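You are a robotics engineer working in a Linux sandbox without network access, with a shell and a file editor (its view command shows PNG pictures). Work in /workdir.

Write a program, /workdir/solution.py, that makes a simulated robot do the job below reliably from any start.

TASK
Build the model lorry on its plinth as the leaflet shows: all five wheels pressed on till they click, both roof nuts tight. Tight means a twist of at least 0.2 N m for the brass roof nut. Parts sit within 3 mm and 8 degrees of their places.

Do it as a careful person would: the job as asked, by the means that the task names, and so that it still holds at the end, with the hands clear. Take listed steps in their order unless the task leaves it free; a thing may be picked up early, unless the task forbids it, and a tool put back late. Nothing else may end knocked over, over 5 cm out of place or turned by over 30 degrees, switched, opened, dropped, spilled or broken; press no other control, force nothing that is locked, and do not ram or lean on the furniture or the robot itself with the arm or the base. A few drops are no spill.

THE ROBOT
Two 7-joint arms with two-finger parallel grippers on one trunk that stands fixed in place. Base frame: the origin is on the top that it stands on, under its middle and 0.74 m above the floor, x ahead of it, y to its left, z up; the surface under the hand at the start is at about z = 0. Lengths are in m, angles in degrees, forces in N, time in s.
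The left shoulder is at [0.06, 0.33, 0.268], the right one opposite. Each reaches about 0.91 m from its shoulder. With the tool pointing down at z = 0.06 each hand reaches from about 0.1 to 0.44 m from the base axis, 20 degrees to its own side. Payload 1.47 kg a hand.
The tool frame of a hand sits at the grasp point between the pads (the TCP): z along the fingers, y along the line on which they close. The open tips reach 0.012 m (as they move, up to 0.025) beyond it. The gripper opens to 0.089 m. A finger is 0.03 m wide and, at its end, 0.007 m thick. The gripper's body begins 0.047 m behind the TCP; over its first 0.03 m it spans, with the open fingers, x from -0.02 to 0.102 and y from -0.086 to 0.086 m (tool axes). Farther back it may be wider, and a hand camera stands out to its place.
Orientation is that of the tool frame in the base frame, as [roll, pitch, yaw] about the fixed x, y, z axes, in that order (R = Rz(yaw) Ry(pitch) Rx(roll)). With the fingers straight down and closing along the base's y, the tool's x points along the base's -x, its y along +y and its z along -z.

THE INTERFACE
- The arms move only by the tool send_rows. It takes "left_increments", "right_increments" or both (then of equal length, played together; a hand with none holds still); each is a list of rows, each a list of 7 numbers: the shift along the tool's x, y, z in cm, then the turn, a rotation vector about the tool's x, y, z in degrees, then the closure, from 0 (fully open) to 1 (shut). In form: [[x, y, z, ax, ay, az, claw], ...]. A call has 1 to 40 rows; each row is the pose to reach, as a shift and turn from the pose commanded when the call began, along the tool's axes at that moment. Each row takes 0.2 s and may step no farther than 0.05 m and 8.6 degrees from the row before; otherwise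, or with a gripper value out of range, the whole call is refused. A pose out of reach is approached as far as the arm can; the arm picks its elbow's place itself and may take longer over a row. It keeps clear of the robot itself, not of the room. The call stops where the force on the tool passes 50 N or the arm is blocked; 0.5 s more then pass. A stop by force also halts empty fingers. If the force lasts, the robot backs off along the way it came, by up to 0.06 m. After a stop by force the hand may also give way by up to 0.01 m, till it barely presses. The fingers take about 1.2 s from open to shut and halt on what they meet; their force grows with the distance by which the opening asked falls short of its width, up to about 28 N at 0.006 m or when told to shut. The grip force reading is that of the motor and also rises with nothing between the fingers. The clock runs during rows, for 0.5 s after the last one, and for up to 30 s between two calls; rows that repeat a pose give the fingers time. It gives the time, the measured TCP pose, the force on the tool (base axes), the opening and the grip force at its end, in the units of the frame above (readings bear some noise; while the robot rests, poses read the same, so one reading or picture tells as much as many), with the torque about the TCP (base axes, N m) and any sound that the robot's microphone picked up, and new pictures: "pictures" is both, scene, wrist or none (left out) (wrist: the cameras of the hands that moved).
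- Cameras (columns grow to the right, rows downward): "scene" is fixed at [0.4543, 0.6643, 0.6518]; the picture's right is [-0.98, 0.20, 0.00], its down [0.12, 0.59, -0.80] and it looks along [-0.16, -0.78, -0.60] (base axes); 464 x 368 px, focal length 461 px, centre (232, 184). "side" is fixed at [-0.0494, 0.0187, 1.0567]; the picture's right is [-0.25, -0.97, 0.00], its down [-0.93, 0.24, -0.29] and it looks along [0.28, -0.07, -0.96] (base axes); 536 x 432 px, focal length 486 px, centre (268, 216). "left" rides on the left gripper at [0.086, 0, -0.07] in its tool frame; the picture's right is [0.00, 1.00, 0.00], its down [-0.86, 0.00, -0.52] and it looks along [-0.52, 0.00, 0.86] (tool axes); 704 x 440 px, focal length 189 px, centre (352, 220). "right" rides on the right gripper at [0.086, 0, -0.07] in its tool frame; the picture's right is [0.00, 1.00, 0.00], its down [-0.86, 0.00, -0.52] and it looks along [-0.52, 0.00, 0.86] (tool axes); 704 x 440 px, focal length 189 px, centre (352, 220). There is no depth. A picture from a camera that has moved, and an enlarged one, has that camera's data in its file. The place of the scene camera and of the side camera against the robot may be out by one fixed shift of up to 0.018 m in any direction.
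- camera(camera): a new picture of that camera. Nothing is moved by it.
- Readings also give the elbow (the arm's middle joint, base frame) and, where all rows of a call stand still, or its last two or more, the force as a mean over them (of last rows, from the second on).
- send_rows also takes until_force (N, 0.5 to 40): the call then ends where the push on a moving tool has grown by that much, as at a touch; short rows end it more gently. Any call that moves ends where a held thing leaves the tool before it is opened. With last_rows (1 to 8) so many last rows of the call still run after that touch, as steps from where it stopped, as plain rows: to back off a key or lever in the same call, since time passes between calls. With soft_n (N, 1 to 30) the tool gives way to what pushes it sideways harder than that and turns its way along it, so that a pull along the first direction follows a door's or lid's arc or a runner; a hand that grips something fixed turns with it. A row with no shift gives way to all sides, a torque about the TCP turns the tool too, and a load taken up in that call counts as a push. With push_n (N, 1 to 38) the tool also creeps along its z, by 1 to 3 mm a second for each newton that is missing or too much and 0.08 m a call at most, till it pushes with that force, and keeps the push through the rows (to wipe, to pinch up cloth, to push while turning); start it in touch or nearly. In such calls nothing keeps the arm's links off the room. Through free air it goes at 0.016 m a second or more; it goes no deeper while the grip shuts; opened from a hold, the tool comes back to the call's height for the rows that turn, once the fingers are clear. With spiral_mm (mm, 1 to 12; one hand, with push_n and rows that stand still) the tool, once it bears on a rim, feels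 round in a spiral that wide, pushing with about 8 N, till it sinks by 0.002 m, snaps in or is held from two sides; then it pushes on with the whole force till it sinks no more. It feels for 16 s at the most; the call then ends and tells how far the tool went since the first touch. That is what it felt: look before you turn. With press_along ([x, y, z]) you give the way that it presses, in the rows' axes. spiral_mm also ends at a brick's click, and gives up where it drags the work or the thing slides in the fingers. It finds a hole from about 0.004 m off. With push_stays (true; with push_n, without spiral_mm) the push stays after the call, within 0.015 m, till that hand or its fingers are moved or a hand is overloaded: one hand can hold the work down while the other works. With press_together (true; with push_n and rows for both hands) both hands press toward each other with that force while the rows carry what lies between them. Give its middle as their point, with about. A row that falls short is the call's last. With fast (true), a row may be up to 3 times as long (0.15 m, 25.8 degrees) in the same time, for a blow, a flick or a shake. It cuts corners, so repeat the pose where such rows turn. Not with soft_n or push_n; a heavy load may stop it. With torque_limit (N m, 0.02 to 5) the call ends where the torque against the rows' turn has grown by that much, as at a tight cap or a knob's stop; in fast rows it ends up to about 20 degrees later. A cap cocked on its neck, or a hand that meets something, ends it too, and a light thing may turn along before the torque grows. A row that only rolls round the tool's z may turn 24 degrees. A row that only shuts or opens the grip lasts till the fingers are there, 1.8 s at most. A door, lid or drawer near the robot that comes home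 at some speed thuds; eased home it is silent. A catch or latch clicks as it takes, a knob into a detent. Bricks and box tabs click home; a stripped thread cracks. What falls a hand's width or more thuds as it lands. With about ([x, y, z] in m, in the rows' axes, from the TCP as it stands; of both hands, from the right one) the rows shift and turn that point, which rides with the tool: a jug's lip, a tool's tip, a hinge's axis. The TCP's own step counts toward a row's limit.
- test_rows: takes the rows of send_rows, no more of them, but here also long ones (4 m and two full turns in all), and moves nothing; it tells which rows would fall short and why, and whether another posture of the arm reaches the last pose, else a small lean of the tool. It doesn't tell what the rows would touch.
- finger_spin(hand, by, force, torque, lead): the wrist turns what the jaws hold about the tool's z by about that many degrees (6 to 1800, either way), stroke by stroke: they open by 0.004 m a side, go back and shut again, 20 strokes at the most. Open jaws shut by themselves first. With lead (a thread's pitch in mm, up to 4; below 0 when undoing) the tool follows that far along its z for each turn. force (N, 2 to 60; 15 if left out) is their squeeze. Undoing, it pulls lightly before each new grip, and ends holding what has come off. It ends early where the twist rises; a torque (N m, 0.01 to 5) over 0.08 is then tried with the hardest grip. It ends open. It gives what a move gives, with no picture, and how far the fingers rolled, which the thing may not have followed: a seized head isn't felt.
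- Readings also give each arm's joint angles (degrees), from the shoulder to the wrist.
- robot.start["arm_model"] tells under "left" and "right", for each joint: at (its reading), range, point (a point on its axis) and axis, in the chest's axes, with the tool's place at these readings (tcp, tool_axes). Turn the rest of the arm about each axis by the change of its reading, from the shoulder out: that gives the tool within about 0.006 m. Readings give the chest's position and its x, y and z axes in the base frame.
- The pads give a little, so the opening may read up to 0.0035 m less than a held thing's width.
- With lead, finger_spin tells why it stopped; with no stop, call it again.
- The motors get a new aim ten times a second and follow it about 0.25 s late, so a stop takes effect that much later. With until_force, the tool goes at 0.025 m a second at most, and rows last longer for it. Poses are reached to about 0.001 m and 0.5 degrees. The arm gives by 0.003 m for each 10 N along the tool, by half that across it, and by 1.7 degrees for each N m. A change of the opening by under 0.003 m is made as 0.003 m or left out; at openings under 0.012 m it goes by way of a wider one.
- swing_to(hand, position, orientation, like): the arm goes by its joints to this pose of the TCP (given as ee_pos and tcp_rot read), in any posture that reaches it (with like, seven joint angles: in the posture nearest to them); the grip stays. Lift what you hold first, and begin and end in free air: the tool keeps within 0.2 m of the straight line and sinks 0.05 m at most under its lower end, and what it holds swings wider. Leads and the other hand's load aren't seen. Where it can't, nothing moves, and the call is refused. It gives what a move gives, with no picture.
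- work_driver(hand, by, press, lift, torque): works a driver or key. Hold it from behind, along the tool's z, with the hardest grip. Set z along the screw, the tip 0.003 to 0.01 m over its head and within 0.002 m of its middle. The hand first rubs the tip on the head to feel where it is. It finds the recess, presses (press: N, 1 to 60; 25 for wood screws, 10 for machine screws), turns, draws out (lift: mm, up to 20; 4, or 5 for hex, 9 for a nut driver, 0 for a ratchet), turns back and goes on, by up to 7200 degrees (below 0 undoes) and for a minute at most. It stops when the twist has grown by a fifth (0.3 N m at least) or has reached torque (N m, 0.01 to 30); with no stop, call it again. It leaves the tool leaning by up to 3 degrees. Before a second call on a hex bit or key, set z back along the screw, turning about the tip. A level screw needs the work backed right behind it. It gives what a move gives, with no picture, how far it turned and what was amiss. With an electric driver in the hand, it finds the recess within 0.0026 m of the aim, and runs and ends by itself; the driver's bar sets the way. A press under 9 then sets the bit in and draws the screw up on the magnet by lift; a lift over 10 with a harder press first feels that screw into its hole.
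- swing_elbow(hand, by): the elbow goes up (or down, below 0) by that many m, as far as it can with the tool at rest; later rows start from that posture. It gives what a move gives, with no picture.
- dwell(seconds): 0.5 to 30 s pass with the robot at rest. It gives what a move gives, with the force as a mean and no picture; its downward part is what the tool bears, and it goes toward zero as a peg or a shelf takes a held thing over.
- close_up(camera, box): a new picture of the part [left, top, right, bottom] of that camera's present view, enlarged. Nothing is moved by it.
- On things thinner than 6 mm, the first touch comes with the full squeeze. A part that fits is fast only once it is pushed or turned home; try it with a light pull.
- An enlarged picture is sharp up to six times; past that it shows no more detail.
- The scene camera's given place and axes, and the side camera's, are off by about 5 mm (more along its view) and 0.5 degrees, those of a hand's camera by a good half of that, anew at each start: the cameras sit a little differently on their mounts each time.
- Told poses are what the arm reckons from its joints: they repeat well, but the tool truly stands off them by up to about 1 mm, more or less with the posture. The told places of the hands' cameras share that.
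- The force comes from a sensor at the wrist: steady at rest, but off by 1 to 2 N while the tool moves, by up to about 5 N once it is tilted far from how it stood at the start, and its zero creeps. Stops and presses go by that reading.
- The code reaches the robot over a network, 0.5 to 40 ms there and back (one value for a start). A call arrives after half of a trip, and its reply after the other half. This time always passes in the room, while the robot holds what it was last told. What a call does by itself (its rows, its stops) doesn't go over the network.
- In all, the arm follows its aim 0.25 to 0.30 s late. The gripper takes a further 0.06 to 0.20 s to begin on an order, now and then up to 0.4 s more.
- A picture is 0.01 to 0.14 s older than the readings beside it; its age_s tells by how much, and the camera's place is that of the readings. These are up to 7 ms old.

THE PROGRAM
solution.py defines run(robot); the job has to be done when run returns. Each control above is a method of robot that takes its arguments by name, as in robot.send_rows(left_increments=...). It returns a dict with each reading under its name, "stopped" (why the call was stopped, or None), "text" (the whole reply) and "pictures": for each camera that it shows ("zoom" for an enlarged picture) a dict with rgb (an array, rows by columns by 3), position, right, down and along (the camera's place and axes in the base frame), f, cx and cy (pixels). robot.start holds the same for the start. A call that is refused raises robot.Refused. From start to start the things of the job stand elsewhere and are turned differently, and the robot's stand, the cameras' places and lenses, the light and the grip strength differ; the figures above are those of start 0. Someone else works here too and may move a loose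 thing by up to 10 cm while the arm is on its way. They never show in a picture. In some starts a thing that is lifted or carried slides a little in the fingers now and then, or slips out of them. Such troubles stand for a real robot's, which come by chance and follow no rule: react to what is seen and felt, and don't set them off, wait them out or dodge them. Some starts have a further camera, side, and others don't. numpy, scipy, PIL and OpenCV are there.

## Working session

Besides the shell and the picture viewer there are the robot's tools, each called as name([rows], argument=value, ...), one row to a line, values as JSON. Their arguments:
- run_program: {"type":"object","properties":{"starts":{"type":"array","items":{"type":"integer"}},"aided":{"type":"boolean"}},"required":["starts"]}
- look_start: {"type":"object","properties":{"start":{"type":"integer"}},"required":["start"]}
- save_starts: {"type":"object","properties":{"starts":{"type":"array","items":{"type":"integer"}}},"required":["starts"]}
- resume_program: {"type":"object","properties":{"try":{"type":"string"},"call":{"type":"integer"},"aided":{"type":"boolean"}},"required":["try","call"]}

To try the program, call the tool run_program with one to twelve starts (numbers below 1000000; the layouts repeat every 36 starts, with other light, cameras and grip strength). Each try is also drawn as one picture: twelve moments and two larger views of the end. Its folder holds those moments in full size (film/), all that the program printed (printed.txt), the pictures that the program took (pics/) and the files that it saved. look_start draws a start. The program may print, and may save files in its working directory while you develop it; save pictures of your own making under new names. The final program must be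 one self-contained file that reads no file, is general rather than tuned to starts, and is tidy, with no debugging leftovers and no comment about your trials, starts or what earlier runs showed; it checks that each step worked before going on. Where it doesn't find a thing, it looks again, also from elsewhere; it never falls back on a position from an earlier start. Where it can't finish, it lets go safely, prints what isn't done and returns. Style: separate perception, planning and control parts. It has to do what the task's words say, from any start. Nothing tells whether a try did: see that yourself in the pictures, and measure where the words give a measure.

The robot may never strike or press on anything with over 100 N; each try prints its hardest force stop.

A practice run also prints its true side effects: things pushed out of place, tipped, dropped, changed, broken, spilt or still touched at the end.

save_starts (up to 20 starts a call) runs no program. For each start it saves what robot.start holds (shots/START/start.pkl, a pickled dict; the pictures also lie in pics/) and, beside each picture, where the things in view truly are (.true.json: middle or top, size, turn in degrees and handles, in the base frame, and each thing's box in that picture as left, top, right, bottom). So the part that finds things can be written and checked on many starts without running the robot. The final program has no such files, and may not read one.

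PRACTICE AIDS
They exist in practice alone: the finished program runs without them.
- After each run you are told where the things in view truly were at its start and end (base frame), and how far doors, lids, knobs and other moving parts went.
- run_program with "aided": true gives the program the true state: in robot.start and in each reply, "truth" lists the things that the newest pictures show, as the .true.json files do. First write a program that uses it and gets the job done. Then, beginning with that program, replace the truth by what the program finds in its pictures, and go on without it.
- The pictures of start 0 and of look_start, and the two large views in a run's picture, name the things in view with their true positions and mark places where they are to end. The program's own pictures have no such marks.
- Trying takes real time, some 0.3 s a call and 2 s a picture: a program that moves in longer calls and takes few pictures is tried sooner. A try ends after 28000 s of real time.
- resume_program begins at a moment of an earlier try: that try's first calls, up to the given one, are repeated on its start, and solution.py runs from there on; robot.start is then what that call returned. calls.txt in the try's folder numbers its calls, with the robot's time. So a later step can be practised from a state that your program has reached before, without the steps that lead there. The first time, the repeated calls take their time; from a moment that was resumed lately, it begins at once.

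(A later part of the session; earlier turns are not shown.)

run_program(starts=[318,319,320,322,323,324,325,326,327,328,332,349])

```text
start 318: the program ran to its end; ended at 968 s after 656 calls; force stops 0; side effects: none; picture: runs/041_start318/film.png
truly, at the start (base frame, m): lorry chassis middle [0.196, -0.076, 0.067], turned 75.0 degrees; small clockwork unit middle [0.345, -0.077, 0.019], turned -153.0 degrees; teal bonnet middle [0.313, 0.169, 0.016], turned 168.0 degrees; brass radiator middle [0.414, -0.113, 0.021], turned 27.0 degrees; red cab seat middle [0.488, -0.071, 0.02], turned -52.0 degrees; cream cab roof middle [0.595, 0.248, 0.005], turned 63.0 degrees; wooden load bed middle [0.451, -0.335, 0.025], turned 12.0 degrees; teal sideboard middle [0.246, -0.278, 0.024], turned -105.0 degrees; teal sideboard middle [0.28, -0.287, 0.024], turned -105.0 degrees; cream tailboard middle [0.315, -0.296, 0.024], turned -105.0 degrees; lorry wheel middle [0.142, 0.204, 0.026], turned -94.0 degrees; lorry wheel middle [0.136, 0.128, 0.026], turned -94.0 degrees; lorry wheel middle [0.188, 0.2, 0.026], turned -94.0 degrees; lorry wheel middle [0.182, 0.124, 0.026], turned -94.0 degrees; steering wheel middle [0.469, 0.206, 0.005], turned -84.0 degrees; brass roof nut middle [0.408, 0.071, 0.007], turned 129.0 degrees
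truly, at the end (base frame, m): lorry chassis middle [0.196, -0.076, 0.067], turned 75.0 degrees; small clockwork unit middle [0.174, -0.156, 0.075], turned -105.0 degrees; teal bonnet middle [0.175, -0.156, 0.072], turned -105.0 degrees; brass radiator middle [0.167, -0.182, 0.077], turned 75.0 degrees; red cab seat middle [0.194, -0.084, 0.076], turned 75.0 degrees; cream cab roof middle [0.189, -0.102, 0.119], turned -15.0 degrees; wooden load bed middle [0.213, -0.014, 0.081], turned 75.0 degrees; teal sideboard middle [0.234, -0.026, 0.076], turned -105.0 degrees; teal sideboard middle [0.189, -0.014, 0.076], turned -105.0 degrees; cream tailboard middle [0.225, 0.028, 0.076], turned 165.0 degrees; lorry wheel middle [0.174, 0.003, 0.045], turned -105.0 degrees; lorry wheel middle [0.134, -0.145, 0.045], turned 75.0 degrees; lorry wheel middle [0.254, -0.019, 0.045], turned -105.0 degrees; lorry wheel middle [0.214, -0.167, 0.045], turned -105.0 degrees; steering wheel middle [0.184, -0.118, 0.093], turned 126.0 degrees; brass roof nut middle [0.214, -0.109, 0.13], turned 156.0 degrees
The lorry is built.

start 319: the program ran to its end; ended at 1006 s after 735 calls; force stops 0; side effects: none; picture: runs/041_start319/film.png
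truly, at the start (base frame, m): lorry chassis middle [0.162, -0.028, 0.067], turned 68.0 degrees; small clockwork unit middle [0.378, -0.059, 0.019], turned 123.0 degrees; teal bonnet middle [0.437, 0.066, 0.016], turned 55.0 degrees; brass radiator middle [0.181, 0.198, 0.021], turned -129.0 degrees; red cab seat middle [0.447, 0.279, 0.02], turned 54.0 degrees; cream cab roof middle [0.34, 0.06, 0.005], turned 132.0 degrees; wooden load bed middle [0.187, -0.288, 0.025], turned -149.0 degrees; teal sideboard middle [0.315, -0.302, 0.024], turned -97.0 degrees; teal sideboard middle [0.351, -0.306, 0.024], turned -97.0 degrees; cream tailboard middle [0.387, -0.31, 0.024], turned -97.0 degrees; lorry wheel middle [0.307, 0.274, 0.026], turned -67.0 degrees; lorry wheel middle [0.336, 0.204, 0.026], turned -67.0 degrees; lorry wheel middle [0.349, 0.292, 0.026], turned -67.0 degrees; lorry wheel middle [0.379, 0.222, 0.026], turned -67.0 degrees; steering wheel middle [0.551, 0.223, 0.005], turned 28.0 degrees; brass roof nut middle [0.431, -0.216, 0.007], turned 180.0 degrees
truly, at the end (base frame, m): lorry chassis middle [0.162, -0.047, 0.067], turned 67.0 degrees; small clockwork unit middle [0.13, -0.124, 0.075], turned -113.0 degrees; teal bonnet middle [0.129, -0.124, 0.072], turned -113.0 degrees; brass radiator middle [0.119, -0.148, 0.077], turned 67.0 degrees; red cab seat middle [0.159, -0.054, 0.076], turned 67.0 degrees; cream cab roof middle [0.151, -0.072, 0.119], turned 157.0 degrees; wooden load bed middle [0.187, 0.011, 0.081], turned 66.0 degrees; teal sideboard middle [0.206, -0.004, 0.076], turned -114.0 degrees; teal sideboard middle [0.164, 0.015, 0.076], turned 67.0 degrees; cream tailboard middle [0.205, 0.052, 0.076], turned -24.0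 degrees; lorry wheel middle [0.227, 0.001, 0.045], turned -113.0 degrees; lorry wheel middle [0.168, -0.14, 0.045], turned -113.0 degrees; lorry wheel middle [0.151, 0.033, 0.045], turned -113.0 degrees; lorry wheel middle [0.091, -0.107, 0.045], turned 67.0 degrees; steering wheel middle [0.145, -0.088, 0.093], turned -115.0 degrees; brass roof nut middle [0.127, -0.062, 0.13], turned 137.0 degrees
At the wheel: no way for the left arm.
At the wheel: no way for the left arm.
At the wheel: no way for the left arm.
At the roof: the roof slipped from the left hand.
The lorry is built.

start 320: the program ran to its end; ended at 1074 s after 707 calls; force stops 0; side effects: none; picture: runs/041_start320/film.png
truly, at the start (base frame, m): lorry chassis middle [0.221, -0.039, 0.067], turned -83.0 degrees; small clockwork unit middle [0.438, -0.016, 0.019], turned -180.0 degrees; teal bonnet middle [0.392, -0.086, 0.016], turned -135.0 degrees; brass radiator middle [0.497, 0.187, 0.021], turned -172.0 degrees; red cab seat middle [0.518, 0.273, 0.02], turned 46.0 degrees; cream cab roof middle [0.372, 0.082, 0.005], turned 64.0 degrees; wooden load bed middle [0.419, -0.435, 0.025], turned -26.0 degrees; teal sideboard middle [0.208, -0.289, 0.024], turned -107.0 degrees; teal sideboard middle [0.243, -0.299, 0.024], turned -107.0 degrees; cream tailboard middle [0.277, -0.309, 0.024], turned -107.0 degrees; lorry wheel middle [0.145, 0.223, 0.026], turned -95.0 degrees; lorry wheel middle [0.138, 0.147, 0.026], turned -95.0 degrees; lorry wheel middle [0.191, 0.218, 0.026], turned -95.0 degrees; lorry wheel middle [0.183, 0.143, 0.026], turned -95.0 degrees; steering wheel middle [0.49, 0.073, 0.005], turned -121.0 degrees; brass roof nut middle [0.487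, -0.172, 0.007], turned -170.0 degrees
truly, at the end (base frame, m): lorry chassis middle [0.221, -0.04, 0.067], turned -83.0 degrees; small clockwork unit middle [0.211, 0.042, 0.075], turned -83.0 degrees; teal bonnet middle [0.211, 0.042, 0.072], turned -83.0 degrees; brass radiator middle [0.207, 0.069, 0.077], turned -83.0 degrees; red cab seat middle [0.219, -0.032, 0.076], turned -83.0 degrees; cream cab roof middle [0.218, -0.013, 0.119], turned 7.0 degrees; wooden load bed middle [0.228, -0.103, 0.081], turned -83.0 degrees; teal sideboard middle [0.25, -0.095, 0.076], turned -83.0 degrees; teal sideboard middle [0.205, -0.1, 0.076], turned 97.0 degrees; cream tailboard middle [0.234, -0.147, 0.076], turned -173.0 degrees; lorry wheel middle [0.27, -0.104, 0.045], turned -83.0 degrees; lorry wheel middle [0.252, 0.048, 0.045], turned -83.0 degrees; lorry wheel middle [0.188, -0.114, 0.045], turned -83.0 degrees; lorry wheel middle [0.169, 0.037, 0.045], turned 97.0 degrees; steering wheel middle [0.215, 0.004, 0.093], turned -99.0 degrees; brass roof nut middle [0.243, -0.01, 0.13], turned -152.0 degrees
At the clockwork unit: the fingers missed the clockwork unit.
The lorry is built.

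start 322: the program ran to its end; ended at 969 s after 709 calls; force stops 0; side effects: none; picture: runs/041_start322/film.png
truly, at the start (base frame, m): lorry chassis middle [0.195, -0.037, 0.067], turned -4.0 degrees; small clockwork unit middle [0.431, 0.252, 0.019], turned 87.0 degrees; teal bonnet middle [0.572, 0.191, 0.016], turned 153.0 degrees; brass radiator middle [0.387, 0.011, 0.021], turned 131.0 degrees; red cab seat middle [0.194, 0.072, 0.02], turned 18.0 degrees; cream cab roof middle [0.483, -0.105, 0.005], turned 78.0 degrees; wooden load bed middle [0.483, -0.388, 0.025], turned -166.0 degrees; teal sideboard middle [0.294, -0.31, 0.024], turned -88.0 degrees; teal sideboard middle [0.33, -0.309, 0.024], turned -88.0 degrees; cream tailboard middle [0.366, -0.309, 0.024], turned -88.0 degrees; lorry wheel middle [0.281, 0.208, 0.026], turned -106.0 degrees; lorry wheel middle [0.26, 0.135, 0.026], turned -106.0 degrees; lorry wheel middle [0.326, 0.195, 0.026], turned -106.0 degrees; lorry wheel middle [0.305, 0.122, 0.026], turned -106.0 degrees; steering wheel middle [0.597, 0.29, 0.005], turned 80.0 degrees; brass roof nut middle [0.361, -0.061, 0.007], turned 142.0 degrees
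truly, at the end (base frame, m): lorry chassis middle [0.195, -0.04, 0.067], turned -2.0 degrees; small clockwork unit middle [0.112, -0.037, 0.075], turned 178.0 degrees; teal bonnet middle [0.112, -0.037, 0.072], turned 178.0 degrees; brass radiator middle [0.085, -0.036, 0.077], turned 178.0 degrees; red cab seat middle [0.186, -0.039, 0.076], turned -2.0 degrees; cream cab roof middle [0.168, -0.039, 0.119], turned 88.0 degrees; wooden load bed middle [0.258, -0.042, 0.081], turned -3.0 degrees; teal sideboard middle [0.251, -0.065, 0.076], turned -3.0 degrees; teal sideboard middle [0.253, -0.02, 0.076], turned -3.0 degrees; cream tailboard middle [0.302, -0.045, 0.076], turned -92.0 degrees; lorry wheel middle [0.266, -0.001, 0.045], turned -2.0 degrees; lorry wheel middle [0.114, 0.005, 0.045], turned 178.0 degrees; lorry wheel middle [0.263, -0.084, 0.045], turned 178.0 degrees; lorry wheel middle [0.11, -0.078, 0.045], turned 178.0 degrees; steering wheel middle [0.151, -0.038, 0.093], turned 77.0 degrees; brass roof nut middle [0.169, -0.013, 0.13], turned 151.0 degrees
The lorry is built.

start 323: the program ran to its end; ended at 908 s after 656 calls; force stops 0; side effects: none; picture: runs/041_start323/film.png
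truly, at the start (base frame, m): lorry chassis middle [0.36, -0.05, 0.067], turned -90.0 degrees; small clockwork unit middle [0.424, 0.222, 0.019], turned 120.0 degrees; teal bonnet middle [0.228, -0.041, 0.016], turned 78.0 degrees; brass radiator middle [0.463, 0.077, 0.021], turned -21.0 degrees; red cab seat middle [0.279, 0.253, 0.02], turned -134.0 degrees; cream cab roof middle [0.481, -0.055, 0.005], turned 54.0 degrees; wooden load bed middle [0.462, -0.345, 0.025], turned 153.0 degrees; teal sideboard middle [0.193, -0.29, 0.024], turned -59.0 degrees; teal sideboard middle [0.224, -0.272, 0.024], turned -59.0 degrees; cream tailboard middle [0.255, -0.253, 0.024], turned -59.0 degrees; lorry wheel middle [0.149, 0.206, 0.026], turned -110.0 degrees; lorry wheel middle [0.123, 0.135, 0.026], turned -110.0 degrees; lorry wheel middle [0.192, 0.19, 0.026], turned -110.0 degrees; lorry wheel middle [0.166, 0.119, 0.026], turned -110.0 degrees; steering wheel middle [0.43, 0.297, 0.005], turned 130.0 degrees; brass roof nut middle [0.193, -0.135, 0.007], turned 63.0 degrees
truly, at the end (base frame, m): lorry chassis middle [0.36, -0.05, 0.067], turned -90.0 degrees; small clockwork unit middle [0.361, 0.033, 0.075], turned 90.0 degrees; teal bonnet middle [0.361, 0.034, 0.072], turned 90.0 degrees; brass radiator middle [0.361, 0.06, 0.077], turned 90.0 degrees; red cab seat middle [0.36, -0.042, 0.076], turned -90.0 degrees; cream cab roof middle [0.36, -0.023, 0.119], turned 0.0 degrees; wooden load bed middle [0.36, -0.114, 0.081], turned -90.0 degrees; teal sideboard middle [0.383, -0.108, 0.076], turned -90.0 degrees; teal sideboard middle [0.337, -0.107, 0.076], turned -90.0 degrees; cream tailboard middle [0.36, -0.157, 0.076], turned 0.0 degrees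; lorry wheel middle [0.401, -0.12, 0.045], turned 90.0 degrees; lorry wheel middle [0.402, 0.033, 0.045], turned -90.0 degrees; lorry wheel middle [0.318, -0.12, 0.045], turned 90.0 degrees; lorry wheel middle [0.319, 0.033, 0.045], turned 90.0 degrees; steering wheel middle [0.36, -0.006, 0.093], turned 24.0 degrees; brass roof nut middle [0.334, -0.023, 0.13], turned -150.0 degrees
The lorry is built.

start 324: the program ran to its end; ended at 1014 s after 708 calls; force stops 0; side effects: none; picture: runs/041_start324/film.png
truly, at the start (base frame, m): lorry chassis middle [0.337, -0.117, 0.067], turned -73.0 degrees; small clockwork unit middle [0.314, 0.139, 0.019], turned -55.0 degrees; teal bonnet middle [0.391, 0.124, 0.016], turned 150.0 degrees; brass radiator middle [0.444, 0.222, 0.021], turned 47.0 degrees; red cab seat middle [0.261, 0.249, 0.02], turned 74.0 degrees; cream cab roof middle [0.573, -0.429, 0.005], turned 75.0 degrees; wooden load bed middle [0.443, -0.484, 0.025], turned -22.0 degrees; teal sideboard middle [0.284, -0.322, 0.024], turned -97.0 degrees; teal sideboard middle [0.32, -0.326, 0.024], turned -97.0 degrees; cream tailboard middle [0.356, -0.331, 0.024], turned -97.0 degrees; lorry wheel middle [0.136, 0.125, 0.026], turned -95.0 degrees; lorry wheel middle [0.13, 0.049, 0.026], turned -95.0 degrees; lorry wheel middle [0.182, 0.121, 0.026], turned -95.0 degrees; lorry wheel middle [0.175, 0.045, 0.026], turned -95.0 degrees; steering wheel middle [0.151, -0.14, 0.005], turned 17.0 degrees; brass roof nut middle [0.274, -0.514, 0.007], turned -177.0 degrees
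truly, at the end (base frame, m): lorry chassis middle [0.333, -0.119, 0.067], turned -74.0 degrees; small clockwork unit middle [0.311, -0.039, 0.075], turned -74.0 degrees; teal bonnet middle [0.311, -0.038, 0.072], turned 106.0 degrees; brass radiator middle [0.303, -0.013, 0.077], turned -74.0 degrees; red cab seat middle [0.331, -0.111, 0.076], turned -74.0 degrees; cream cab roof middle [0.326, -0.093, 0.119], turned -164.0 degrees; wooden load bed middle [0.351, -0.18, 0.081], turned -73.0 degrees; teal sideboard middle [0.327, -0.181, 0.076], turned -73.0 degrees; teal sideboard middle [0.371, -0.168, 0.076], turned -73.0 degrees; cream tailboard middle [0.364, -0.222, 0.076], turned 15.0 degrees; lorry wheel middle [0.392, -0.175, 0.045], turned 106.0 degrees; lorry wheel middle [0.35, -0.028, 0.045], turned -74.0 degrees; lorry wheel middle [0.312, -0.198, 0.045], turned -74.0 degrees; lorry wheel middle [0.27, -0.05, 0.045], turned 106.0 degrees; steering wheel middle [0.321, -0.077, 0.093], turned 2.0 degrees; brass roof nut middle [0.301, -0.1, 0.13], turned 17.0 degrees
The lorry is built.

start 325: the program ran to its end; ended at 1868 s after 1368 calls; force stops 9, the hardest at 50 N; side effects: none; picture: runs/041_start325/film.png
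truly, at the start (base frame, m): lorry chassis middle [0.196, -0.171, 0.067], turned 178.0 degrees; small clockwork unit middle [0.124, 0.202, 0.019], turned 76.0 degrees; teal bonnet middle [0.366, 0.157, 0.016], turned 23.0 degrees; brass radiator middle [0.185, 0.197, 0.021], turned 148.0 degrees; red cab seat middle [0.192, 0.048, 0.02], turned 94.0 degrees; cream cab roof middle [0.408, -0.042, 0.005], turned -97.0 degrees; wooden load bed middle [0.396, -0.339, 0.025], turned 80.0 degrees; teal sideboard middle [0.198, -0.299, 0.024], turned -91.0 degrees; teal sideboard middle [0.234, -0.3, 0.024], turned -91.0 degrees; cream tailboard middle [0.27, -0.301, 0.024], turned -91.0 degrees; lorry wheel middle [0.254, 0.216, 0.026], turned -90.0 degrees; lorry wheel middle [0.255, 0.14, 0.026], turned -90.0 degrees; lorry wheel middle [0.3, 0.216, 0.026], turned -90.0 degrees; lorry wheel middle [0.301, 0.14, 0.026], turned -90.0 degrees; steering wheel middle [0.336, 0.026, 0.005], turned 56.0 degrees; brass roof nut middle [0.399, -0.176, 0.007], turned 24.0 degrees
truly, at the end (base frame, m): lorry chassis middle [0.293, 0.06, 0.071], turned -166.0 degrees; small clockwork unit middle [0.374, 0.079, 0.079], turned 14.0 degrees; teal bonnet middle [0.524, -0.003, 0.016], turned 177.0 degrees; brass radiator middle [0.526, -0.126, 0.006], turned 135.0 degrees; red cab seat middle [0.221, 0.196, 0.012], turned 101.0 degrees; cream cab roof middle [0.408, -0.042, 0.005], turned -97.0 degrees; wooden load bed middle [0.396, -0.339, 0.025], turned 80.0 degrees; teal sideboard middle [0.198, -0.299, 0.024], turned -91.0 degrees; teal sideboard middle [0.234, -0.3, 0.024], turned -91.0 degrees; cream tailboard middle [0.27, -0.301, 0.024], turned -91.0 degrees; lorry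 wheel middle [0.363, 0.122, 0.054], turned 13.0 degrees; lorry wheel middle [0.215, 0.086, 0.054], turned 16.0 degrees; lorry wheel middle [0.383, 0.042, 0.045], turned 13.0 degrees; lorry wheel middle [0.234, 0.006, 0.045], turned 14.0 degrees; steering wheel middle [0.251, -0.113, 0.005], turned 78.0 degrees; brass roof nut middle [0.399, -0.176, 0.007], turned 24.0 degrees
he commanded pose now lies on the row's line, as far along as the tool got.
At the radiator: the right hand did not arrive: stopped in row 5 (right hand): the force on the tool passed its limit at 50 N (the readings are from after the stop); the commanded pose is now the measured one.
At the radiator: the right hand did not arrive: stopped in row 2 (right hand): the force on the tool changed by as much as was asked; the commanded pose now lies on the row's line, as far along as the tool got.
At the radiator: the right hand did not arrive: stopped in row 5 (right hand): the force on the tool passed its limit at 50 N (the readings are from after the stop); the commanded pose is now the measured one.
At the radiator: the right hand did not arrive: stopped in row 2 (right hand): the force on the tool changed by as much as was asked; the commanded pose now lies on the row's line, as far along as the tool got.
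At the radiator: the right hand did not arrive: stopped in row 5 (right hand): the force on the tool passed its limit at 50 N (the readings are from after the stop); the commanded pose is now the measured one.
At the radiator: the right hand did not arrive: stopped in row 2 (right hand): the force on the tool changed by as much as was asked; the commanded pose now lies on the row's line, as far along as the tool got.
At the radiator: the right hand did not arrive: stopped in row 5 (right hand): the force on the tool passed its limit at 50 N (the readings are from after the stop); the commanded pose is now the measured one.
At the radiator: the right hand did not arrive: stopped in row 2 (right hand): the force on the tool changed by as much as was asked; the commanded pose now lies on the row's line, as far along as the tool got.
At the radiator: the right hand did not arrive: stopped in row 5 (right hand): the force on the tool passed its limit at 50 N (the readings are from after the stop); the commanded pose is now the measured one.
At the radiator: the right hand did not arrive: stopped in row 2 (right hand): the force on the tool changed by as much as was asked; the commanded pose now lies on the row's line, as far along as the tool got.
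At the radiator: the right hand did not arrive: stopped in row 5 (right hand): the force on the tool passed its limit at 50 N (the readings are from after the stop); the commanded pose is now the measured one.
Not done: radiator, bonnet, steering wheel, seat, load bed, tailboard, sideboard, sideboard, roof, nut, nut.

start 326: the program ran to its end; ended at 1070 s after 732 calls; force stops 0; side effects: none; picture: runs/041_start326/film.png
truly, at the start (base frame, m): lorry chassis middle [0.31, -0.35, 0.067], turned -90.0 degrees; small clockwork unit middle [0.425, -0.041, 0.019], turned 126.0 degrees; teal bonnet middle [0.184, -0.372, 0.016], turned 86.0 degrees; brass radiator middle [0.353, 0.028, 0.021], turned 164.0 degrees; red cab seat middle [0.411, -0.243, 0.02], turned 62.0 degrees; cream cab roof middle [0.423, -0.374, 0.005], turned 128.0 degrees; wooden load bed middle [0.401, -0.604, 0.025], turned -98.0 degrees; teal sideboard middle [0.064, -0.471, 0.024], turned -97.0 degrees; teal sideboard middle [0.099, -0.476, 0.024], turned -97.0 degrees; cream tailboard middle [0.135, -0.48, 0.024], turned -97.0 degrees; lorry wheel middle [0.204, -0.091, 0.026], turned -96.0 degrees; lorry wheel middle [0.196, -0.167, 0.026], turned -96.0 degrees; lorry wheel middle [0.25, -0.096, 0.026], turned -96.0 degrees; lorry wheel middle [0.242, -0.171, 0.026], turned -96.0 degrees; steering wheel middle [0.509, -0.067, 0.005], turned 157.0 degrees; brass roof nut middle [0.509, -0.694, 0.007], turned -128.0 degrees
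truly, at the end (base frame, m): lorry chassis middle [0.352, -0.35, 0.067], turned -89.0 degrees; small clockwork unit middle [0.351, -0.267, 0.075], turned 91.0 degrees; teal bonnet middle [0.351, -0.267, 0.072], turned -89.0 degrees; brass radiator middle [0.351, -0.241, 0.077], turned 90.0 degrees; red cab seat middle [0.352, -0.342, 0.076], turned -89.0 degrees; cream cab roof middle [0.351, -0.323, 0.119], turned -179.0 degrees; wooden load bed middle [0.352, -0.414, 0.081], turned -90.0 degrees; teal sideboard middle [0.375, -0.408, 0.076], turned -90.0 degrees; teal sideboard middle [0.33, -0.408, 0.076], turned -90.0 degrees; cream tailboard middle [0.353, -0.457, 0.076], turned -180.0 degrees; lorry wheel middle [0.392, -0.267, 0.045], turned 91.0 degrees; lorry wheel middle [0.309, -0.268, 0.045], turned 91.0 degrees; lorry wheel middle [0.311, -0.421, 0.045], turned -89.0 degrees; lorry wheel middle [0.394, -0.42, 0.045], turned 91.0 degrees; steering wheel middle [0.351, -0.306, 0.093], turned 80.0 degrees; brass roof nut middle [0.325, -0.323, 0.13], turned 35.0 degrees
At the wheel: the seat is not where it was.
The lorry is built.

start 327: the program ran to its end; ended at 1379 s after 952 calls; force stops 1, the hardest at 50 N; side effects: none; picture: runs/041_start327/film.png
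truly, at the start (base frame, m): lorry chassis middle [0.381, -0.032, 0.067], turned 95.0 degrees; small clockwork unit middle [0.311, 0.338, 0.019], turned -19.0 degrees; teal bonnet middle [0.135, -0.057, 0.016], turned 130.0 degrees; brass radiator middle [0.51, 0.296, 0.021], turned 95.0 degrees; red cab seat middle [0.254, -0.035, 0.02], turned 87.0 degrees; cream cab roof middle [0.249, -0.112, 0.005], turned -144.0 degrees; wooden load bed middle [0.413, -0.428, 0.025], turned 62.0 degrees; teal sideboard middle [0.301, -0.246, 0.024], turned -112.0 degrees; teal sideboard middle [0.335, -0.26, 0.024], turned -112.0 degrees; cream tailboard middle [0.368, -0.273, 0.024], turned -112.0 degrees; lorry wheel middle [0.372, 0.28, 0.026], turned -76.0 degrees; lorry wheel middle [0.389, 0.206, 0.026], turned -76.0 degrees; lorry wheel middle [0.416, 0.291, 0.026], turned -76.0 degrees; lorry wheel middle [0.434, 0.217, 0.026], turned -76.0 degrees; steering wheel middle [0.173, 0.012, 0.005], turned 102.0 degrees; brass roof nut middle [0.189, -0.282, 0.007], turned 40.0 degrees
truly, at the end (base frame, m): lorry chassis middle [0.378, -0.033, 0.067], turned 95.0 degrees; small clockwork unit middle [0.386, -0.116, 0.075], turned 95.0 degrees; teal bonnet middle [0.386, -0.116, 0.072], turned 96.0 degrees; brass radiator middle [0.389, -0.142, 0.077], turned -84.0 degrees; red cab seat middle [0.379, -0.041, 0.076], turned 96.0 degrees; cream cab roof middle [0.381, -0.06, 0.119], turned -175.0 degrees; wooden load bed middle [0.372, 0.031, 0.081], turned 94.0 degrees; teal sideboard middle [0.395, 0.026, 0.076], turned -86.0 degrees; teal sideboard middle [0.349, 0.023, 0.076], turned -85.0 degrees; cream tailboard middle [0.369, 0.075, 0.076], turned 4.0 degrees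; lorry wheel middle [0.344, -0.119, 0.045], turned -85.0 degrees; lorry wheel middle [0.427, -0.112, 0.045], turned 95.0 degrees; lorry wheel middle [0.33, 0.033, 0.045], turned -85.0 degrees; lorry wheel middle [0.413, 0.041, 0.045], turned 95.0 degrees; steering wheel middle [0.382, -0.077, 0.093], turned 32.0 degrees; brass roof nut middle [0.354, -0.062, 0.13], turned -89.0 degrees
At the clockwork unit: the clockwork unit slipped from the left hand.
At the clockwork unit: the clockwork unit is not where it was.
At the sideboard: the sideboard slipped from the left hand.
At the sideboard: the sideboard is not where it was.
At the sideboard: the sideboard is not where it was.
At the nut: the nut slipped from the right hand.
At the nut: the left hand cannot get down there.
At the nut: the left hand cannot get down there.
The lorry is built.

start 328: the program ran to its end; ended at 1218 s after 862 calls; force stops 1, the hardest at 62 N; side effects: none; picture: runs/041_start328/film.png
truly, at the start (base frame, m): lorry chassis middle [0.186, -0.085, 0.067], turned 116.0 degrees; small clockwork unit middle [0.371, 0.103, 0.019], turned 109.0 degrees; teal bonnet middle [0.563, 0.149, 0.016], turned 33.0 degrees; brass radiator middle [0.492, -0.015, 0.021], turned -27.0 degrees; red cab seat middle [0.339, 0.019, 0.02], turned -39.0 degrees; cream cab roof middle [0.426, -0.15, 0.005], turned 34.0 degrees; wooden load bed middle [0.223, -0.294, 0.025], turned -81.0 degrees; teal sideboard middle [0.361, -0.264, 0.024], turned -119.0 degrees; teal sideboard middle [0.392, -0.281, 0.024], turned -119.0 degrees; cream tailboard middle [0.424, -0.299, 0.024], turned -119.0 degrees; lorry wheel middle [0.327, 0.276, 0.026], turned -115.0 degrees;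 lorry wheel middle [0.295, 0.207, 0.026], turned -115.0 degrees; lorry wheel middle [0.368, 0.257, 0.026], turned -115.0 degrees; lorry wheel middle [0.337, 0.188, 0.026], turned -115.0 degrees; steering wheel middle [0.408, 0.019, 0.005], turned -19.0 degrees; brass roof nut middle [0.332, -0.116, 0.007], turned 107.0 degrees
truly, at the end (base frame, m): lorry chassis middle [0.191, -0.062, 0.067], turned 84.0 degrees; small clockwork unit middle [0.183, -0.145, 0.075], turned -96.0 degrees; teal bonnet middle [0.184, -0.145, 0.072], turned -96.0 degrees; brass radiator middle [0.18, -0.172, 0.077], turned -96.0 degrees; red cab seat middle [0.191, -0.071, 0.076], turned 84.0 degrees; cream cab roof middle [0.189, -0.09, 0.119], turned -6.0 degrees; wooden load bed middle [0.198, 0.001, 0.081], turned 84.0 degrees; teal sideboard middle [0.221, -0.008, 0.076], turned -96.0 degrees; teal sideboard middle [0.175, -0.003, 0.076], turned -96.0 degrees; cream tailboard middle [0.203, 0.044, 0.076], turned -6.0 degrees; lorry wheel middle [0.142, -0.141, 0.045], turned 84.0 degrees; lorry wheel middle [0.24, 0.003, 0.045], turned -96.0 degrees; lorry wheel middle [0.157, 0.012, 0.045], turned 84.0 degrees; lorry wheel middle [0.224, -0.149, 0.045], turned -96.0 degrees; steering wheel middle [0.187, -0.106, 0.093], turned -130.0 degrees; brass roof nut middle [0.163, -0.086, 0.13], turned 68.0 degrees
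At the wheel: the left hand did not arrive: None.
At the wheel: the left hand did not arrive: None.
At the wheel: the left hand cannot get down there.
At the wheel: the left hand did not arrive: None.
At the wheel: the left hand cannot get down there.
At the wheel: the left hand did not arrive: None.
At the wheel: the left hand did not arrive: None.
At the wheel: the left hand did not arrive: None.
At the wheel: the left hand did not arrive: stopped in row 9 (left hand): the force on the tool passed its limit at 62 N (the readings are from after the stop); the commanded pose is now the measured one.
At the wheel: the chassis has been moved.
The lorry is built.

start 332: the program ran to its end; ended at 1009 s after 805 calls; force stops 14, the hardest at 90 N; side effects: pressed on wallx- with the arm or base; picture: runs/041_start332/film.png
truly, at the start (base frame, m): lorry chassis middle [0.31, 0.0, 0.067], turned -90.0 degrees; small clockwork unit middle [0.141, 0.064, 0.019], turned 1.0 degrees; teal bonnet middle [0.391, 0.315, 0.016], turned -13.0 degrees; brass radiator middle [0.133, 0.199, 0.021], turned 154.0 degrees; red cab seat middle [0.204, 0.127, 0.02], turned -116.0 degrees; cream cab roof middle [0.189, -0.14, 0.005], turned -94.0 degrees; wooden load bed middle [0.433, -0.282, 0.025], turned -26.0 degrees; teal sideboard middle [0.172, -0.248, 0.024], turned -102.0 degrees; teal sideboard middle [0.207, -0.256, 0.024], turned -102.0 degrees; cream tailboard middle [0.242, -0.263, 0.024], turned -102.0 degrees; lorry wheel middle [0.22, 0.311, 0.026], turned -67.0 degrees; lorry wheel middle [0.25, 0.241, 0.026], turned -67.0 degrees; lorry wheel middle [0.262, 0.329, 0.026], turned -67.0 degrees; lorry wheel middle [0.292, 0.259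, 0.026], turned -67.0 degrees; steering wheel middle [0.174, -0.053, 0.005], turned -1.0 degrees; brass roof nut middle [0.439, -0.192, 0.007], turned -96.0 degrees
truly, at the end (base frame, m): lorry chassis middle [0.367, -0.349, 0.079], turned 152.0 degrees; small clockwork unit middle [0.141, 0.064, 0.019], turned 1.0 degrees; teal bonnet middle [0.391, 0.315, 0.016], turned -13.0 degrees; brass radiator middle [0.133, 0.199, 0.021], turned 154.0 degrees; red cab seat middle [0.204, 0.127, 0.02], turned -116.0 degrees; cream cab roof middle [0.189, -0.14, 0.005], turned -94.0 degrees; wooden load bed middle [0.434, -0.28, 0.025], turned -29.0 degrees; teal sideboard middle [0.172, -0.248, 0.024], turned -102.0 degrees; teal sideboard middle [0.207, -0.256, 0.024], turned -102.0 degrees; cream tailboard middle [0.242, -0.263, 0.024], turned -102.0 degrees; lorry wheel middle [0.162, -0.323, 0.007], turned -91.0 degrees; lorry wheel middle [0.421, -0.42, 0.047], turned 153.0 degrees; lorry wheel middle [0.326, -0.276, 0.068], turned 152.0 degrees; lorry wheel middle [0.461, -0.348, 0.06], turned -29.0 degrees; steering wheel middle [0.174, -0.053, 0.005], turned -1.0 degrees; brass roof nut middle [0.439, -0.192, 0.007], turned -96.0 degrees
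At the wheel: the wheel is not where it was.
At the wheel: the chassis has been moved.
At the wheel: the chassis is not to be found.
At the wheel: the chassis is not to be found.
At the wheel: the chassis is not to be found.
At the wheel: the chassis is not to be found.
At the wheel: the chassis is not to be found.
At the wheel: the chassis is not to be found.
Not done: wheel, clockwork unit, radiator, bonnet, steering wheel, seat, load bed, tailboard, sideboard, sideboard, roof, nut, nut.

start 349: the program ran to its end; ended at 1038 s after 731 calls; force stops 0; side effects: none; picture: runs/041_start349/film.png
truly, at the start (base frame, m): lorry chassis middle [0.233, 0.074, 0.067], turned 178.0 degrees; small clockwork unit middle [0.629, 0.175, 0.019], turned -2.0 degrees; teal bonnet middle [0.41, 0.06, 0.016], turned -7.0 degrees; brass radiator middle [0.488, 0.359, 0.021], turned 156.0 degrees; red cab seat middle [0.502, 0.219, 0.02], turned -68.0 degrees; cream cab roof middle [0.306, -0.062, 0.005], turned 168.0 degrees; wooden load bed middle [0.283, -0.407, 0.025], turned -9.0 degrees; teal sideboard middle [0.159, -0.243, 0.024], turned -89.0 degrees; teal sideboard middle [0.195, -0.242, 0.024], turned -89.0 degrees; cream tailboard middle [0.231, -0.242, 0.024], turned -89.0 degrees; lorry wheel middle [0.224, 0.313, 0.026], turned -89.0 degrees; lorry wheel middle [0.226, 0.237, 0.026], turned -89.0 degrees; lorry wheel middle [0.27, 0.314, 0.026], turned -89.0 degrees; lorry wheel middle [0.272, 0.238, 0.026], turned -89.0 degrees; steering wheel middle [0.398, -0.111, 0.005], turned 139.0 degrees; brass roof nut middle [0.161, -0.061, 0.007], turned -35.0 degrees
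truly, at the end (base frame, m): lorry chassis middle [0.233, 0.076, 0.067], turned 178.0 degrees; small clockwork unit middle [0.316, 0.073, 0.075], turned 178.0 degrees; teal bonnet middle [0.317, 0.073, 0.072], turned -2.0 degrees; brass radiator middle [0.343, 0.072, 0.077], turned 178.0 degrees; red cab seat middle [0.24, 0.076, 0.076], turned 178.0 degrees; cream cab roof middle [0.26, 0.075, 0.119], turned -92.0 degrees; wooden load bed middle [0.169, 0.078, 0.081], turned 178.0 degrees; teal sideboard middle [0.175, 0.055, 0.076], turned 178.0 degrees; teal sideboard middle [0.176, 0.101, 0.076], turned 178.0 degrees; cream tailboard middle [0.125, 0.08, 0.076], turned 88.0 degrees; lorry wheel middle [0.162, 0.036, 0.045], turned 178.0 degrees; lorry wheel middle [0.314, 0.032, 0.045], turned 178.0 degrees; lorry wheel middle [0.164, 0.119, 0.045], turned -2.0 degrees; lorry wheel middle [0.317, 0.115, 0.045], turned -2.0 degrees; steering wheel middle [0.277, 0.074, 0.093], turned -177.0 degrees; brass roof nut middle [0.259, 0.049, 0.13], turned -25.0 degrees
At the load bed: the load bed is not as it was in the hand.
At the load bed: the load bed is not as it was in the hand.
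At the load bed: the load bed is not as it was in the hand.
The lorry is built.
```

```bash
cd /workdir; ls; wc -l src/*
```

```text
brief.py
dev_tools.py
ed.py
exp
final.py
lab.py
log.txt
mk.sh
mont.py
off.py
old_solution.py
pics
runs
shots
solution.py
src
src_036
src_037
src_039
src_040
src_041
src_old
start0
v
   309 src/a_geometry.py
   153 src/b1_shapes.py
    56 src/b2_robot.py
   323 src/b3_kit.py
   248 src/c1_edges.py
   151 src/c2_search.py
    82 src/c3_room.py
   284 src/c4_bench.py
   103 src/d1_kinematics.py
   259 src/d2_reach.py
   418 src/d3_planner.py
   233 src/e1_arm.py
   123 src/f1_scout.py
   274 src/f2_fitter.py
   155 src/f3_builder.py
  3171 total
```

```bash
cd /workdir; cat brief.py; python brief.py 041 332 | head -150
```

```text
"""brief.py NNN [start] [-c n]: per start the steps' times and each setback with n lines before it"""
import sys,glob,re
a=sys.argv[1:]; n=int(a[a.index('-c')+1]) if '-c' in a else 0; m=int(a[a.index('-m')+1]) if '-m' in a else 5
pat=a[0]+'_start'+(a[1] if len(a)>1 and a[1].isdigit() else '*')
for f in sorted(glob.glob(f'/workdir/runs/{pat}/log.txt'),key=lambda f:int(re.search(r'start(\d+)',f)[1])):
    L=open(f).read().splitlines(); print('==',f.split('/')[-2],L[-1][:80]); step='-'; k=0
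    for i,l in enumerate(L):
        if ' STEP ' in l: step=' '.join(l.split()[2:4]); k=0
        if re.search('SETBACK|Error|REFUSED|thud|crack',l):
            k+=1
            if k<=m:
                for x in L[max(0,i-n):i]: print('      ',x[:150])
                print(f'  [{step}]',l[:150])
== 041_start332 800 END real 2484 cpu 323 fitted 3
  [3 wheel] 235 SETBACK the wheel is not where it was
  [3 wheel] 253 SETBACK the chassis has been moved
  [3 wheel] 283    REFUSED swing_to [ 81.  15.  -0.  80.  -0.  85. -90.] it found no way there; nothing moved
  [3 wheel] 284    REFUSED swing_to [ 81.  15.  -0.  80.  -0.  85. -90.] it found no way there; nothing moved
  [3 wheel] 285    REFUSED swing_to [ 81.  15.  -0.  80.  -0.  85. -90.] it found no way there; nothing moved
```

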